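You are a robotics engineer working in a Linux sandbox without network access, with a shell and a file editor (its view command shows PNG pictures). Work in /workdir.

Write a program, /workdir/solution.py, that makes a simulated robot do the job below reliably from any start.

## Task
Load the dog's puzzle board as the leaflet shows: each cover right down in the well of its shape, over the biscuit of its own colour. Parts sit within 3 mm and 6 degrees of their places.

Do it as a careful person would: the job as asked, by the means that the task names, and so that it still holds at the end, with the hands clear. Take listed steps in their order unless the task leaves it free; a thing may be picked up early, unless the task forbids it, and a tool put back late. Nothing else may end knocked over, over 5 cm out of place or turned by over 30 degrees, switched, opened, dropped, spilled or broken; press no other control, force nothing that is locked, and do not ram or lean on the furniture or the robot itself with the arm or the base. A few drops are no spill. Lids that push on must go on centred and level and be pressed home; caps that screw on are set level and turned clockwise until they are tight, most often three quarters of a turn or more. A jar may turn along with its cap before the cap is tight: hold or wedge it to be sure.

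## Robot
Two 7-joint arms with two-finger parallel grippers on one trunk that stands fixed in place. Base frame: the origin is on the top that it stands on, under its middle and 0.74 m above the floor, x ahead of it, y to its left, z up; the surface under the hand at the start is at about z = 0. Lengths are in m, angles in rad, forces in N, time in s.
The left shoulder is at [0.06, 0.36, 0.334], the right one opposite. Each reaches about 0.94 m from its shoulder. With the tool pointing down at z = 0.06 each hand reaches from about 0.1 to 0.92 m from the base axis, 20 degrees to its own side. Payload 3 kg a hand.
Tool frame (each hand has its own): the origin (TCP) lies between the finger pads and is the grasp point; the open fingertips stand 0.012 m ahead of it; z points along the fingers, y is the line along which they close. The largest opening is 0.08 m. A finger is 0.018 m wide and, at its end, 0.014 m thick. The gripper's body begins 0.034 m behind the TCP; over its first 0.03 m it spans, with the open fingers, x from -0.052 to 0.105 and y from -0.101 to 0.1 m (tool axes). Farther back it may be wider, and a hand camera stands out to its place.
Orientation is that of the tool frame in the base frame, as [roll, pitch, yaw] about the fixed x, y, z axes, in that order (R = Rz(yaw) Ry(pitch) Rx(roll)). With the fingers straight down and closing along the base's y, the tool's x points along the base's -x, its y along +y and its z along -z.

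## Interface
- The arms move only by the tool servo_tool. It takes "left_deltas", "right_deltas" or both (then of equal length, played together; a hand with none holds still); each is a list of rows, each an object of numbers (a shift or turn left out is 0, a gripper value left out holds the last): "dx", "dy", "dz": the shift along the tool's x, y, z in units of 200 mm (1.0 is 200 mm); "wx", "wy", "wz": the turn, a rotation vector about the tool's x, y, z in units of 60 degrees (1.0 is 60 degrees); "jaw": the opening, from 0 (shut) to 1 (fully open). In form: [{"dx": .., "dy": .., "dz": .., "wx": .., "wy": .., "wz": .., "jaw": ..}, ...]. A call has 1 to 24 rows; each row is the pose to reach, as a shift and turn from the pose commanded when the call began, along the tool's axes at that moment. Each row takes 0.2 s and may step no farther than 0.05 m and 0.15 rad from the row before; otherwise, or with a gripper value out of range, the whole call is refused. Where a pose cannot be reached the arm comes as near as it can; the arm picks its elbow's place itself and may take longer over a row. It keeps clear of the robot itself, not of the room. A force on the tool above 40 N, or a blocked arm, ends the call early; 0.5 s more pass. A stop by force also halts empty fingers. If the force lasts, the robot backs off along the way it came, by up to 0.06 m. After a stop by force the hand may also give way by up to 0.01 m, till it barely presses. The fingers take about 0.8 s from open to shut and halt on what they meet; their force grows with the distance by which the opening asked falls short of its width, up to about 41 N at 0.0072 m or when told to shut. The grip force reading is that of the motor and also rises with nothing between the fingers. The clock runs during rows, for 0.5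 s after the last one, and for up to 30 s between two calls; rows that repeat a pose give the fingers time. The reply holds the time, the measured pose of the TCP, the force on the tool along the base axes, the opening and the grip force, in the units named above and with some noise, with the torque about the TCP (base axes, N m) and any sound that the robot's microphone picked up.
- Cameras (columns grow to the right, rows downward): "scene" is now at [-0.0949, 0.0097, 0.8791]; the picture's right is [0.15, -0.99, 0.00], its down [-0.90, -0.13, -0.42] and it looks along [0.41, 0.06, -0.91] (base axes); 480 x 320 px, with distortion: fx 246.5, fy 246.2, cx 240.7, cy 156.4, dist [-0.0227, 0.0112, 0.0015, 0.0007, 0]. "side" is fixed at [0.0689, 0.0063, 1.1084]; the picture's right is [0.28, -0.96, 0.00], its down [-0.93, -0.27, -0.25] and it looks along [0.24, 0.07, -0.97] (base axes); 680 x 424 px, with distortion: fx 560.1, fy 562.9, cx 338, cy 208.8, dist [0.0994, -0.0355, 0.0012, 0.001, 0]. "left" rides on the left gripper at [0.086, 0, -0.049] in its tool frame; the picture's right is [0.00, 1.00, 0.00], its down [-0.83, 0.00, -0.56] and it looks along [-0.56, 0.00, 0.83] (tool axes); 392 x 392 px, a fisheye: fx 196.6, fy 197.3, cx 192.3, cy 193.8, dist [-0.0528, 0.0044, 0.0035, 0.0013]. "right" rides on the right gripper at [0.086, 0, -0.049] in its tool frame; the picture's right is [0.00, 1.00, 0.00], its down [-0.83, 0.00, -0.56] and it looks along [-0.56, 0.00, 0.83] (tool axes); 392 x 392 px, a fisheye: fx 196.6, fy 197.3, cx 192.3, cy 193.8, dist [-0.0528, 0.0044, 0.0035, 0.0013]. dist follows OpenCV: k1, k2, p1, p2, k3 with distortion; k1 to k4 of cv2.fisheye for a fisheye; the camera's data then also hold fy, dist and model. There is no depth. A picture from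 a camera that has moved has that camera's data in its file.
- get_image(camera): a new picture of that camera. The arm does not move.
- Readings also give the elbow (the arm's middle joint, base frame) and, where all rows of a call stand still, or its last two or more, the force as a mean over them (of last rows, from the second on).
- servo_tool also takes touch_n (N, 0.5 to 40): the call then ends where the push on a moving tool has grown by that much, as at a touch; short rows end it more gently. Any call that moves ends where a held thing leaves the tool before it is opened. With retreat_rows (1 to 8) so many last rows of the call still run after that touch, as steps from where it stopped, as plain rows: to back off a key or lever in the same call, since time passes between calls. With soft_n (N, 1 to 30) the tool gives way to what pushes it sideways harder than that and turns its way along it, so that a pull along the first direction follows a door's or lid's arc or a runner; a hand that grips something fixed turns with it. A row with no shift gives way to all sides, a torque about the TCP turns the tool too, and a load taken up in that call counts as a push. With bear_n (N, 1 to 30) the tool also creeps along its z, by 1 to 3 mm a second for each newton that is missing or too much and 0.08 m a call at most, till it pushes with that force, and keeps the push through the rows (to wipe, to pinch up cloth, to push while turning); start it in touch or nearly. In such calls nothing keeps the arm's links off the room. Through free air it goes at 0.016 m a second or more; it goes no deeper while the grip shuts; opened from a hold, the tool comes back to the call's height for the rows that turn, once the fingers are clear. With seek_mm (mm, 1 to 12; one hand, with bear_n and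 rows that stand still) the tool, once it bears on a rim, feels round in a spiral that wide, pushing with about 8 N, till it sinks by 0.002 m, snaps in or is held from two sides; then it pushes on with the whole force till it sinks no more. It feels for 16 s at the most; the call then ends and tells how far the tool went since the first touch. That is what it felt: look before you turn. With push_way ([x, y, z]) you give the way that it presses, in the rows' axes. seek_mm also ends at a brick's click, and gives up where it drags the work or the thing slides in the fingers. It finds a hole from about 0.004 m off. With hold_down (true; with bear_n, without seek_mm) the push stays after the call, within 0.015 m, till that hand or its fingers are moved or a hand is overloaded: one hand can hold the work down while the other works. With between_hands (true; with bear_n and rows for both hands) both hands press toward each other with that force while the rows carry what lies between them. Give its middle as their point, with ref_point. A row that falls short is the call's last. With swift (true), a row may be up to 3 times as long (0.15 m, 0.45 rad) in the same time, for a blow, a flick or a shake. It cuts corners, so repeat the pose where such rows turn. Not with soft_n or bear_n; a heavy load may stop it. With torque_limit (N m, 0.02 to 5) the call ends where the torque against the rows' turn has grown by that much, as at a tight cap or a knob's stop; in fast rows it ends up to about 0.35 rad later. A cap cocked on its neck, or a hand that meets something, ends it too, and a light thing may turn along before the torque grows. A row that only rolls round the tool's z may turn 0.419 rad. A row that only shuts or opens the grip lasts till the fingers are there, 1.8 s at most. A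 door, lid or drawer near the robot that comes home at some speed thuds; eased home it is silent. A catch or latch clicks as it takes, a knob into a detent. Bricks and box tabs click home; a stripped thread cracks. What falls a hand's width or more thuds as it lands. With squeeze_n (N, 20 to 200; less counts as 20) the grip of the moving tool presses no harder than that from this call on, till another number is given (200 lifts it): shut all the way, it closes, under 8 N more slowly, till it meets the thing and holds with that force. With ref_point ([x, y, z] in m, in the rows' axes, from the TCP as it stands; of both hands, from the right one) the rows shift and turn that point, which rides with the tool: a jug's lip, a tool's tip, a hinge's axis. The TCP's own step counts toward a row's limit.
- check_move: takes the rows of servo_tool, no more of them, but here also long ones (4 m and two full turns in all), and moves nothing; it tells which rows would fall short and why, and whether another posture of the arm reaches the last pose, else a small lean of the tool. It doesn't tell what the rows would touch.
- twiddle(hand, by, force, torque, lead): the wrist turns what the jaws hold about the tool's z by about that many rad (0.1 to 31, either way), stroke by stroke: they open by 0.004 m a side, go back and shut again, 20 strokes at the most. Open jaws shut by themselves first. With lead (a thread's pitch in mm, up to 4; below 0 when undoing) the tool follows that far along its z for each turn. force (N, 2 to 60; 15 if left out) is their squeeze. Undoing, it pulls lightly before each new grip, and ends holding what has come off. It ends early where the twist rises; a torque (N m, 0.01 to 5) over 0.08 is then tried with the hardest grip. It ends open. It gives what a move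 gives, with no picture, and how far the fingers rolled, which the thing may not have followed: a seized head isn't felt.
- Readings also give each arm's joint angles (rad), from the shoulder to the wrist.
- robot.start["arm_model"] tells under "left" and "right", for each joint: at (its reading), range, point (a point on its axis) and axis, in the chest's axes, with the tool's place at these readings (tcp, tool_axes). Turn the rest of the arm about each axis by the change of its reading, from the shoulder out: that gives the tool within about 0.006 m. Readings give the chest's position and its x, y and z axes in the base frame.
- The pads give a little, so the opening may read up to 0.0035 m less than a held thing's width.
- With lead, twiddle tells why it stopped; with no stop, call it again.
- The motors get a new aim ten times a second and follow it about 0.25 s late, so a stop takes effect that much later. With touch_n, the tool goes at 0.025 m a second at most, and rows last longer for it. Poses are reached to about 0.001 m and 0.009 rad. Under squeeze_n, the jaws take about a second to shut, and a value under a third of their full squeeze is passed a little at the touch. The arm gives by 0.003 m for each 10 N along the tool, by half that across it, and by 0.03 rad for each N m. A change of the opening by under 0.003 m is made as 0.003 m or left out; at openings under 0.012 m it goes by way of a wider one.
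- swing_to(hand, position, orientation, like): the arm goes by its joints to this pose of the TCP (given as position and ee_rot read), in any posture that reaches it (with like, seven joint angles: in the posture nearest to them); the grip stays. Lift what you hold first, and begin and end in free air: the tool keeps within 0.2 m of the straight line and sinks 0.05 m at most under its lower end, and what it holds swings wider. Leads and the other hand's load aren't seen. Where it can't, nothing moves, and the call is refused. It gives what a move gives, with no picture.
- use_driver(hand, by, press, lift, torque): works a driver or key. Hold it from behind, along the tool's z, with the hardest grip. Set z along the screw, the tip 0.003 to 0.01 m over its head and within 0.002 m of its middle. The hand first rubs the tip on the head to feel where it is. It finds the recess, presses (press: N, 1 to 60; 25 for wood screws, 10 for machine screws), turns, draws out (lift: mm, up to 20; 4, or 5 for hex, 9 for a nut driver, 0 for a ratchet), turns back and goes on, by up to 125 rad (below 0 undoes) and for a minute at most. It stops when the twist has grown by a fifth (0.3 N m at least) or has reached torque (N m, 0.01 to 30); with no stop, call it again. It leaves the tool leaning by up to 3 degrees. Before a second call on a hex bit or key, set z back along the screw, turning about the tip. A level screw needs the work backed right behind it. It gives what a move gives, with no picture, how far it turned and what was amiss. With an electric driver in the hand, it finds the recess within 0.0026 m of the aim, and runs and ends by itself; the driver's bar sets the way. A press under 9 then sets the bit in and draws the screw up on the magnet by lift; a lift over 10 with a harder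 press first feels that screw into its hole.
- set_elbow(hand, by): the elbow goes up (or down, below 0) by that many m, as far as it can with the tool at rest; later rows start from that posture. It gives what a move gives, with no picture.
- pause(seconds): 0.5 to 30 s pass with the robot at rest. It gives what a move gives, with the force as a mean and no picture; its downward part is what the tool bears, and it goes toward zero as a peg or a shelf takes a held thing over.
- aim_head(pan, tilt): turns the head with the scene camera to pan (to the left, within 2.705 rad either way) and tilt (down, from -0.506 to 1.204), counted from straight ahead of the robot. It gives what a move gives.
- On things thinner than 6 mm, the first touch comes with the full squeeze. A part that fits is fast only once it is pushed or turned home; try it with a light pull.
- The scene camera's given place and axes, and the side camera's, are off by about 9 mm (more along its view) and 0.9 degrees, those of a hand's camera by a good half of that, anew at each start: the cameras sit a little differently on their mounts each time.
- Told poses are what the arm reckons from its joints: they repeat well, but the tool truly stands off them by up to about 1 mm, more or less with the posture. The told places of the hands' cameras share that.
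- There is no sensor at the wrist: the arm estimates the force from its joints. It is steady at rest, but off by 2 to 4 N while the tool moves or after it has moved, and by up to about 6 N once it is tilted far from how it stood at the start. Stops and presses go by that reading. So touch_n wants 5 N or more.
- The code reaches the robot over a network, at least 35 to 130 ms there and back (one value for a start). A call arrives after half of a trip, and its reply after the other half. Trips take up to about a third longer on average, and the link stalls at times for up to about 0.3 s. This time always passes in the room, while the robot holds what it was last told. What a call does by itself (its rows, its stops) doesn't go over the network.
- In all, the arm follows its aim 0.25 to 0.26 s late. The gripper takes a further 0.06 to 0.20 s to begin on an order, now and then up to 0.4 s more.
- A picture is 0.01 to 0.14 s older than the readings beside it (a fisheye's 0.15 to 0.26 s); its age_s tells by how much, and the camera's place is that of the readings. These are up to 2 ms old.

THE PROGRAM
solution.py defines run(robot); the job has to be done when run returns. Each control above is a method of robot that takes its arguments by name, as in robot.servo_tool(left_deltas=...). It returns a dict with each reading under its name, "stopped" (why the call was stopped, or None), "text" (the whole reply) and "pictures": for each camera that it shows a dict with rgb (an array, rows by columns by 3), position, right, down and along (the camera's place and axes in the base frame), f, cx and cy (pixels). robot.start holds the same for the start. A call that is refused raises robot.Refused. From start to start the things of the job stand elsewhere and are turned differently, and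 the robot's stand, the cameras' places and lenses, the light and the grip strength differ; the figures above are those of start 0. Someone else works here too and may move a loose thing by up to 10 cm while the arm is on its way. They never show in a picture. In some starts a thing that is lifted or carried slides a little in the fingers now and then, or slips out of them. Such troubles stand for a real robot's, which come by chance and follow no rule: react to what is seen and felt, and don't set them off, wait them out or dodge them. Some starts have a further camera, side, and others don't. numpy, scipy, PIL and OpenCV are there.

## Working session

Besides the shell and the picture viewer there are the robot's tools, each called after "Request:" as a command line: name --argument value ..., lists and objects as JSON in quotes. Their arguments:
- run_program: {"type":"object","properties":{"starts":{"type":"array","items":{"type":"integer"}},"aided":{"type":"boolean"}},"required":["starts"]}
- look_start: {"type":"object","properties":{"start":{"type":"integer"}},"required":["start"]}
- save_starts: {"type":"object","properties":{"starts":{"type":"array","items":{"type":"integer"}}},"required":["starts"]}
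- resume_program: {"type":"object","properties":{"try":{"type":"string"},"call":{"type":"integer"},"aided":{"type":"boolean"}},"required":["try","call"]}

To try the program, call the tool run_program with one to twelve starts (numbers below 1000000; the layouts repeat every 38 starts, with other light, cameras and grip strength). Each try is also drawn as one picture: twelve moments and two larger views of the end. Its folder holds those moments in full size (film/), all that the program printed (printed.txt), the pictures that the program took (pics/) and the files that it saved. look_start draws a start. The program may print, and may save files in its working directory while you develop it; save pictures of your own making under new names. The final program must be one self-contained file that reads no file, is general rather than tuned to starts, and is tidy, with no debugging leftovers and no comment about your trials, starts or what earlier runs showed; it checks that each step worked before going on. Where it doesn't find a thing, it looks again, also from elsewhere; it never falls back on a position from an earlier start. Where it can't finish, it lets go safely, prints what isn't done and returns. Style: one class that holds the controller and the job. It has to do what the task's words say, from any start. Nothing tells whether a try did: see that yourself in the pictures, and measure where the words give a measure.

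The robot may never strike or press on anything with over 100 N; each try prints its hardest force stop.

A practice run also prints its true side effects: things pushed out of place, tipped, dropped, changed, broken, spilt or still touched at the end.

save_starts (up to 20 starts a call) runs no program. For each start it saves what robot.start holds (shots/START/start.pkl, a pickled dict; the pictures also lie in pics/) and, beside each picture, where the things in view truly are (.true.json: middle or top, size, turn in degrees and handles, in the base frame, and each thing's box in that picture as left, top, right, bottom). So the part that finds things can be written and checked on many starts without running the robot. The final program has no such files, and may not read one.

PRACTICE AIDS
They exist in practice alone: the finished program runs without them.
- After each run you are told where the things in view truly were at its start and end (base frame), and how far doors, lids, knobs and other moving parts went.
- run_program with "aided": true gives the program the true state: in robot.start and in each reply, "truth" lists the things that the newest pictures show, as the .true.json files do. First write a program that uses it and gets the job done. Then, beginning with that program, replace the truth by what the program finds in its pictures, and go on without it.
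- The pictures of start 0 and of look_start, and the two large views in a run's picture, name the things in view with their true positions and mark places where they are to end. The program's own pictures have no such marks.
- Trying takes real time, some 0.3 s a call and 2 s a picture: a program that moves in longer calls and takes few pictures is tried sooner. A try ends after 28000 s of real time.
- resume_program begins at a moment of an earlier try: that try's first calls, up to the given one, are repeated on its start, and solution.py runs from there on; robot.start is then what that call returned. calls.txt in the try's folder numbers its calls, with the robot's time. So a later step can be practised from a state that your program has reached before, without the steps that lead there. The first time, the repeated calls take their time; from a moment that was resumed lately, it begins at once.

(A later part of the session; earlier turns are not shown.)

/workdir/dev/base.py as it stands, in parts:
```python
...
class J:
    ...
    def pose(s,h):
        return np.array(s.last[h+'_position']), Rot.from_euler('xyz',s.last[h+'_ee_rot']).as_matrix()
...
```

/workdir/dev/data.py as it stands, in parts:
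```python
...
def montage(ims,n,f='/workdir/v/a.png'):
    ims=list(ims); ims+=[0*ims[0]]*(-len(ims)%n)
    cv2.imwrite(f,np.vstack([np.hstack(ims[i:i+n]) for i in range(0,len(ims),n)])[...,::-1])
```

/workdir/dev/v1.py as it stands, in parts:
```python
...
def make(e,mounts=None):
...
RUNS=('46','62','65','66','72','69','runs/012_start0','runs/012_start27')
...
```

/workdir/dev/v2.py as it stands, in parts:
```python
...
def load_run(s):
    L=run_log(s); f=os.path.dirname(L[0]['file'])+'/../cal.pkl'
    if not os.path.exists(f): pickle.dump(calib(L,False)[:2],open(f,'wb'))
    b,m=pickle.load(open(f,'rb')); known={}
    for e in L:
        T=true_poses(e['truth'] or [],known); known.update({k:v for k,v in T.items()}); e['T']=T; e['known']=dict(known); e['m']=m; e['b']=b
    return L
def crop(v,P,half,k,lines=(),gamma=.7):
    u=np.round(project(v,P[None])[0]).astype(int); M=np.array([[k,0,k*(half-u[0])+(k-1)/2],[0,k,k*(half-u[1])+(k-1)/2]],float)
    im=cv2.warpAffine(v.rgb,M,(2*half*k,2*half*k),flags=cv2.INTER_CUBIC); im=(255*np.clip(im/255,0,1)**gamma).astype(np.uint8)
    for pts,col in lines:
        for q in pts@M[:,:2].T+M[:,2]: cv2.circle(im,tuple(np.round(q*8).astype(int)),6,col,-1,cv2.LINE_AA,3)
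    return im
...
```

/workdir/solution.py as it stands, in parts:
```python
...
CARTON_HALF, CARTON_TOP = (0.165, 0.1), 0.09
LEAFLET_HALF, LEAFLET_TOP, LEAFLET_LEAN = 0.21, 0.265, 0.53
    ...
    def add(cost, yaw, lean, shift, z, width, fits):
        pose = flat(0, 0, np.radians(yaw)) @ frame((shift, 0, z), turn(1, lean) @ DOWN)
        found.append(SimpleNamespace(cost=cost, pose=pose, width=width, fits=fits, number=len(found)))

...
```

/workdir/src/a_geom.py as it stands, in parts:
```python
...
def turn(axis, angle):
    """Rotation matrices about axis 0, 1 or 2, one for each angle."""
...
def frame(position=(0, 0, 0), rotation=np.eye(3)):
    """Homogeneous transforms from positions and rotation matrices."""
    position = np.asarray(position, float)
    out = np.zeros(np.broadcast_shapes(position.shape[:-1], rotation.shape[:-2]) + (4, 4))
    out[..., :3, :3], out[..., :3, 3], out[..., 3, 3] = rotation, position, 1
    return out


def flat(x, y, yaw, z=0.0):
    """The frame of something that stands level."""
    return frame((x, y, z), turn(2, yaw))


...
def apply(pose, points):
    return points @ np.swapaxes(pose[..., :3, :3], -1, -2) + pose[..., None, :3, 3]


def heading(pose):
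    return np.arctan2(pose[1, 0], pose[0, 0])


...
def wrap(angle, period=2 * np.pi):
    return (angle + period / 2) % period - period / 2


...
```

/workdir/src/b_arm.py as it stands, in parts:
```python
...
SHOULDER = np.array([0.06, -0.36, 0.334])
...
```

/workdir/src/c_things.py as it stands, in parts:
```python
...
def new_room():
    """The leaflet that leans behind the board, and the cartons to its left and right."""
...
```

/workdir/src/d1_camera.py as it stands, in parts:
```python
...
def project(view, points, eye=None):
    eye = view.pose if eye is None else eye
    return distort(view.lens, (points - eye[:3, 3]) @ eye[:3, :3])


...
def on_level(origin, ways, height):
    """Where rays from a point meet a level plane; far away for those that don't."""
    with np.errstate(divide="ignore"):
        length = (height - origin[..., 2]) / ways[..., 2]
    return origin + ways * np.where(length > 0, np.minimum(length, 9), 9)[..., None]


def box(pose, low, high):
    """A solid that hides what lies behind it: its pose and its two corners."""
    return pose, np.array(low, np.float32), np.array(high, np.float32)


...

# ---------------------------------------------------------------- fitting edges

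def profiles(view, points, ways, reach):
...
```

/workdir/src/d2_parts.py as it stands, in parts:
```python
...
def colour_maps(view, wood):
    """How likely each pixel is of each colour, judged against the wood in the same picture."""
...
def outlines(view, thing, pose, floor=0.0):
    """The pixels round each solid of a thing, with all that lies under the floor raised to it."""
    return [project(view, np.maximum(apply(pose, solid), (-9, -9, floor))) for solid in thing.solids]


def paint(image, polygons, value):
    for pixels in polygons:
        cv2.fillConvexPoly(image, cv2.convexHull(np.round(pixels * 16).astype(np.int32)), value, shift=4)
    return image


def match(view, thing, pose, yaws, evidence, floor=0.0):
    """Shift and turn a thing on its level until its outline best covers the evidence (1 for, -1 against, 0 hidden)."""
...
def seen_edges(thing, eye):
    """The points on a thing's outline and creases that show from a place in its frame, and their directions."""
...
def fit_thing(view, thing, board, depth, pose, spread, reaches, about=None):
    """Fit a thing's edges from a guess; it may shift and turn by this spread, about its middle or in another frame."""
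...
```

View /workdir/v/a.png

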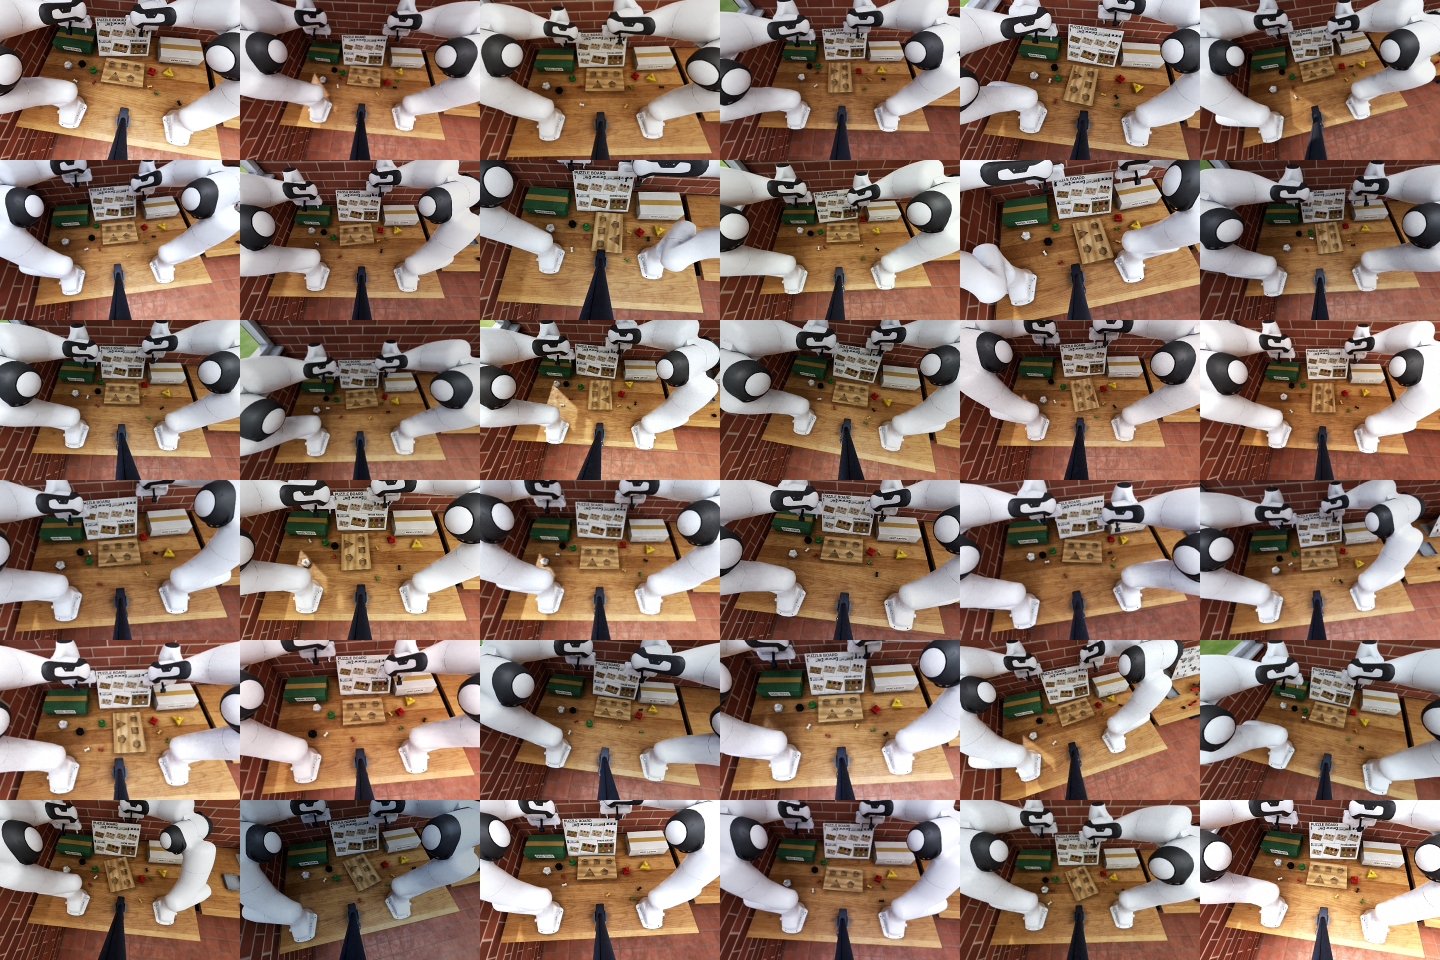

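```bash
cd /workdir; python - <<'E'
import re
p='src/d1_camera.py'; s=open(p).read()
s=s.replace('''# ---------------------------------------------------------------- fitting edges
''','''def body_boxes():
    """What hides the bench of the mast and of the arms' feet."""
    boxes = [box(frame(), (-0.11, -0.03, 0), (0.075, 0.03, 0.11)), box(frame(), (-0.3, -0.035, 0), (0, 0.035, 0.25)),
             box(frame(), (-0.057, -0.057, 0), (0.057, 0.057, 0.06))]
    for foot in frame([(0, SHOULDER[1], 0), (0, -SHOULDER[1], 0)]):
        boxes += [box(foot, (-0.1, -0.066, 0), (0.126, 0.066, 0.16)), box(foot, (-0.11, -0.105, 0), (0.09, 0.105, 0.09))]
    return boxes


def gripper_boxes(tool, opening):
    """What a hand's own camera sees of the gripper and its fingers."""
    boxes, pad = [box(tool, (-0.06, -0.11, -0.1), (0.033, 0.11, -0.033))], opening / 2
    for side in (tool, tool @ flat(0, 0, np.pi)):
        boxes += [box(side, (-0.01, pad - 0.001, -0.014), (0.01, pad + 0.016, 0.013)),
                  box(side, (-0.013, pad - 0.001, -0.04), (0.013, pad + 0.031, -0.008))]
    return boxes


def room_boxes(leaflet, toys, leads):
    leaning = leaflet @ frame(rotation=turn(0, -np.arctan(LEAFLET_LEAN)))
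    corner = np.add(CARTON_HALF, 0.006)
    return [box(leaning, (-LEAFLET_HALF - 0.006, -0.012, -0.1), (LEAFLET_HALF + 0.006, 0.15, 0.305))] + [
        box(carton, (*-corner, 0), (*corner, CARTON_TOP + 0.006)) for carton in (toys, leads)]


# ---------------------------------------------------------------- fitting edges
''')
open(p,'w').write(s)
E
cat > dev/v9.py <<'E'
exec(open('/workdir/dev/v2.py').read().rsplit("\nif __name__",1)[0])
np.set_printoptions(precision=2,suppress=True,linewidth=170)
def room_test(v,board,K):
    G=on_level(v.pose[:3,3],v.rays@v.pose[:3,:3].T,0); wood=(v.depth>8)&(abs(G[...,0]-.2)<.2)&(abs(G[...,1])<.5)
    C=colour_maps(v,wood); depth=v.depth.copy(); o=[]; im=v.rgb.astype(np.uint8).copy()
    for t,dy,n in zip(new_room(),(0,.45,-.45),('leaflet','dog toys carton','dog leads carton')):
        p=cv2.morphologyEx((C[t.colour]>.5).astype(np.float32),cv2.MORPH_CLOSE,np.ones((15,15)))*(C['red']<.5); ev=(2*p-1)*(depth>8)
        m=match(v,t,flat(board[0,3]+.22,board[1,3]+dy,-np.pi/2),np.radians([0,-5,5,-10,10]),ev.astype(np.float32))
        f=fit_thing(v,t,board,depth,m.pose,(.01,.01,0,0,0,.05),(4,3,2,2)); paint(depth,outlines(v,t,f.pose),.5)
        T=K.get(n); T=T@flat(0,-.0965,0) if n=='leaflet' and T is not None else T
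        er=lambda b:np.r_[1000*(b-T)[:2,3],np.degrees(wrap(heading(b)-heading(T)))].round().astype(int) if T is not None else None
        o+=[round(float(m.overlap),2),er(m.pose),er(f.pose),round(float(f.share),2),'|']
        for q in project(v,apply(f.pose,f.marks.points)): cv2.circle(im,tuple(q.astype(int)),0,(0,255,255))
    print(*o); return im,C
ims=[]
for s in RUNS:
    L=load_run(s); K={}
    for e in L[::-1]: K.update(e['T'])
    im,C=room_test(make(L[0],L[0]['m']),L[0]['b'],K)
    if s in('62','65'):
        v=make(L[2],L[2]['m']); F=K['leaflet']@flat(0,-.0965,0); t=new_room()[0]
        pts=seen_edges(t,(np.linalg.inv(F)@v.pose)[:3,3])[0][::6]
        ims.append(crop(v,F[:3,3],110,3,[(project(v,apply(F,pts)),(255,0,0))]))
montage(ims,2)
E
OMP_NUM_THREADS=1 python dev/v9.py
```

```text
0.78 [-2 -3 -1] [7 1 0] 0.98 | 0.96 [-2  1 -2] [-1 -1  0] 0.8 | 0.84 [ 6 11 -2] [-1  1  0] 0.95 |
0.78 [8 2 1] [7 2 0] 0.98 | 0.98 [-3  5 -2] [-1  3  1] 0.84 | 0.88 [ 6  8 -2] [-2  5  0] 0.92 |
0.78 [ 8 -4  0] [ 8  0 -1] 0.98 | 0.96 [ 1 -2 -2] [5 0 0] 0.91 | 0.81 [ 5 17 -2] [-4  2  0] 0.93 |
0.8 [11 -2  0] [11  3 -1] 0.91 | 0.92 [ 9  3 -2] [4 3 0] 0.79 | 0.86 [ 5  9 -2] [0 2 0] 0.96 |
0.79 [7 1 0] [7 1 0] 1.0 | 0.95 [-4  3 -2] [-4 -1  0] 0.77 | 0.83 [ 1  8 -2] [2 1 0] 0.97 |
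0.77 [3 1 0] [9 0 1] 0.68 | 0.95 [-9 -6 -2] [-5 -1  1] 0.87 | 0.81 [ 5 10  3] [ 3 -3  0] 0.94 |
0.82 [ 9 -6  3] [8 1 0] 0.91 | 0.95 [-4 -6 -2] [ 0 -2  0] 0.88 | 0.86 [ 1 -8 -2] [ 0 -3  0] 0.94 |
0.77 [9 1 0] [11  0  0] 0.75 | 0.95 [2 5 3] [-1  2  1] 0.87 | 0.83 [ 8  5 -2] [ 4 -1  0] 0.97 |
```

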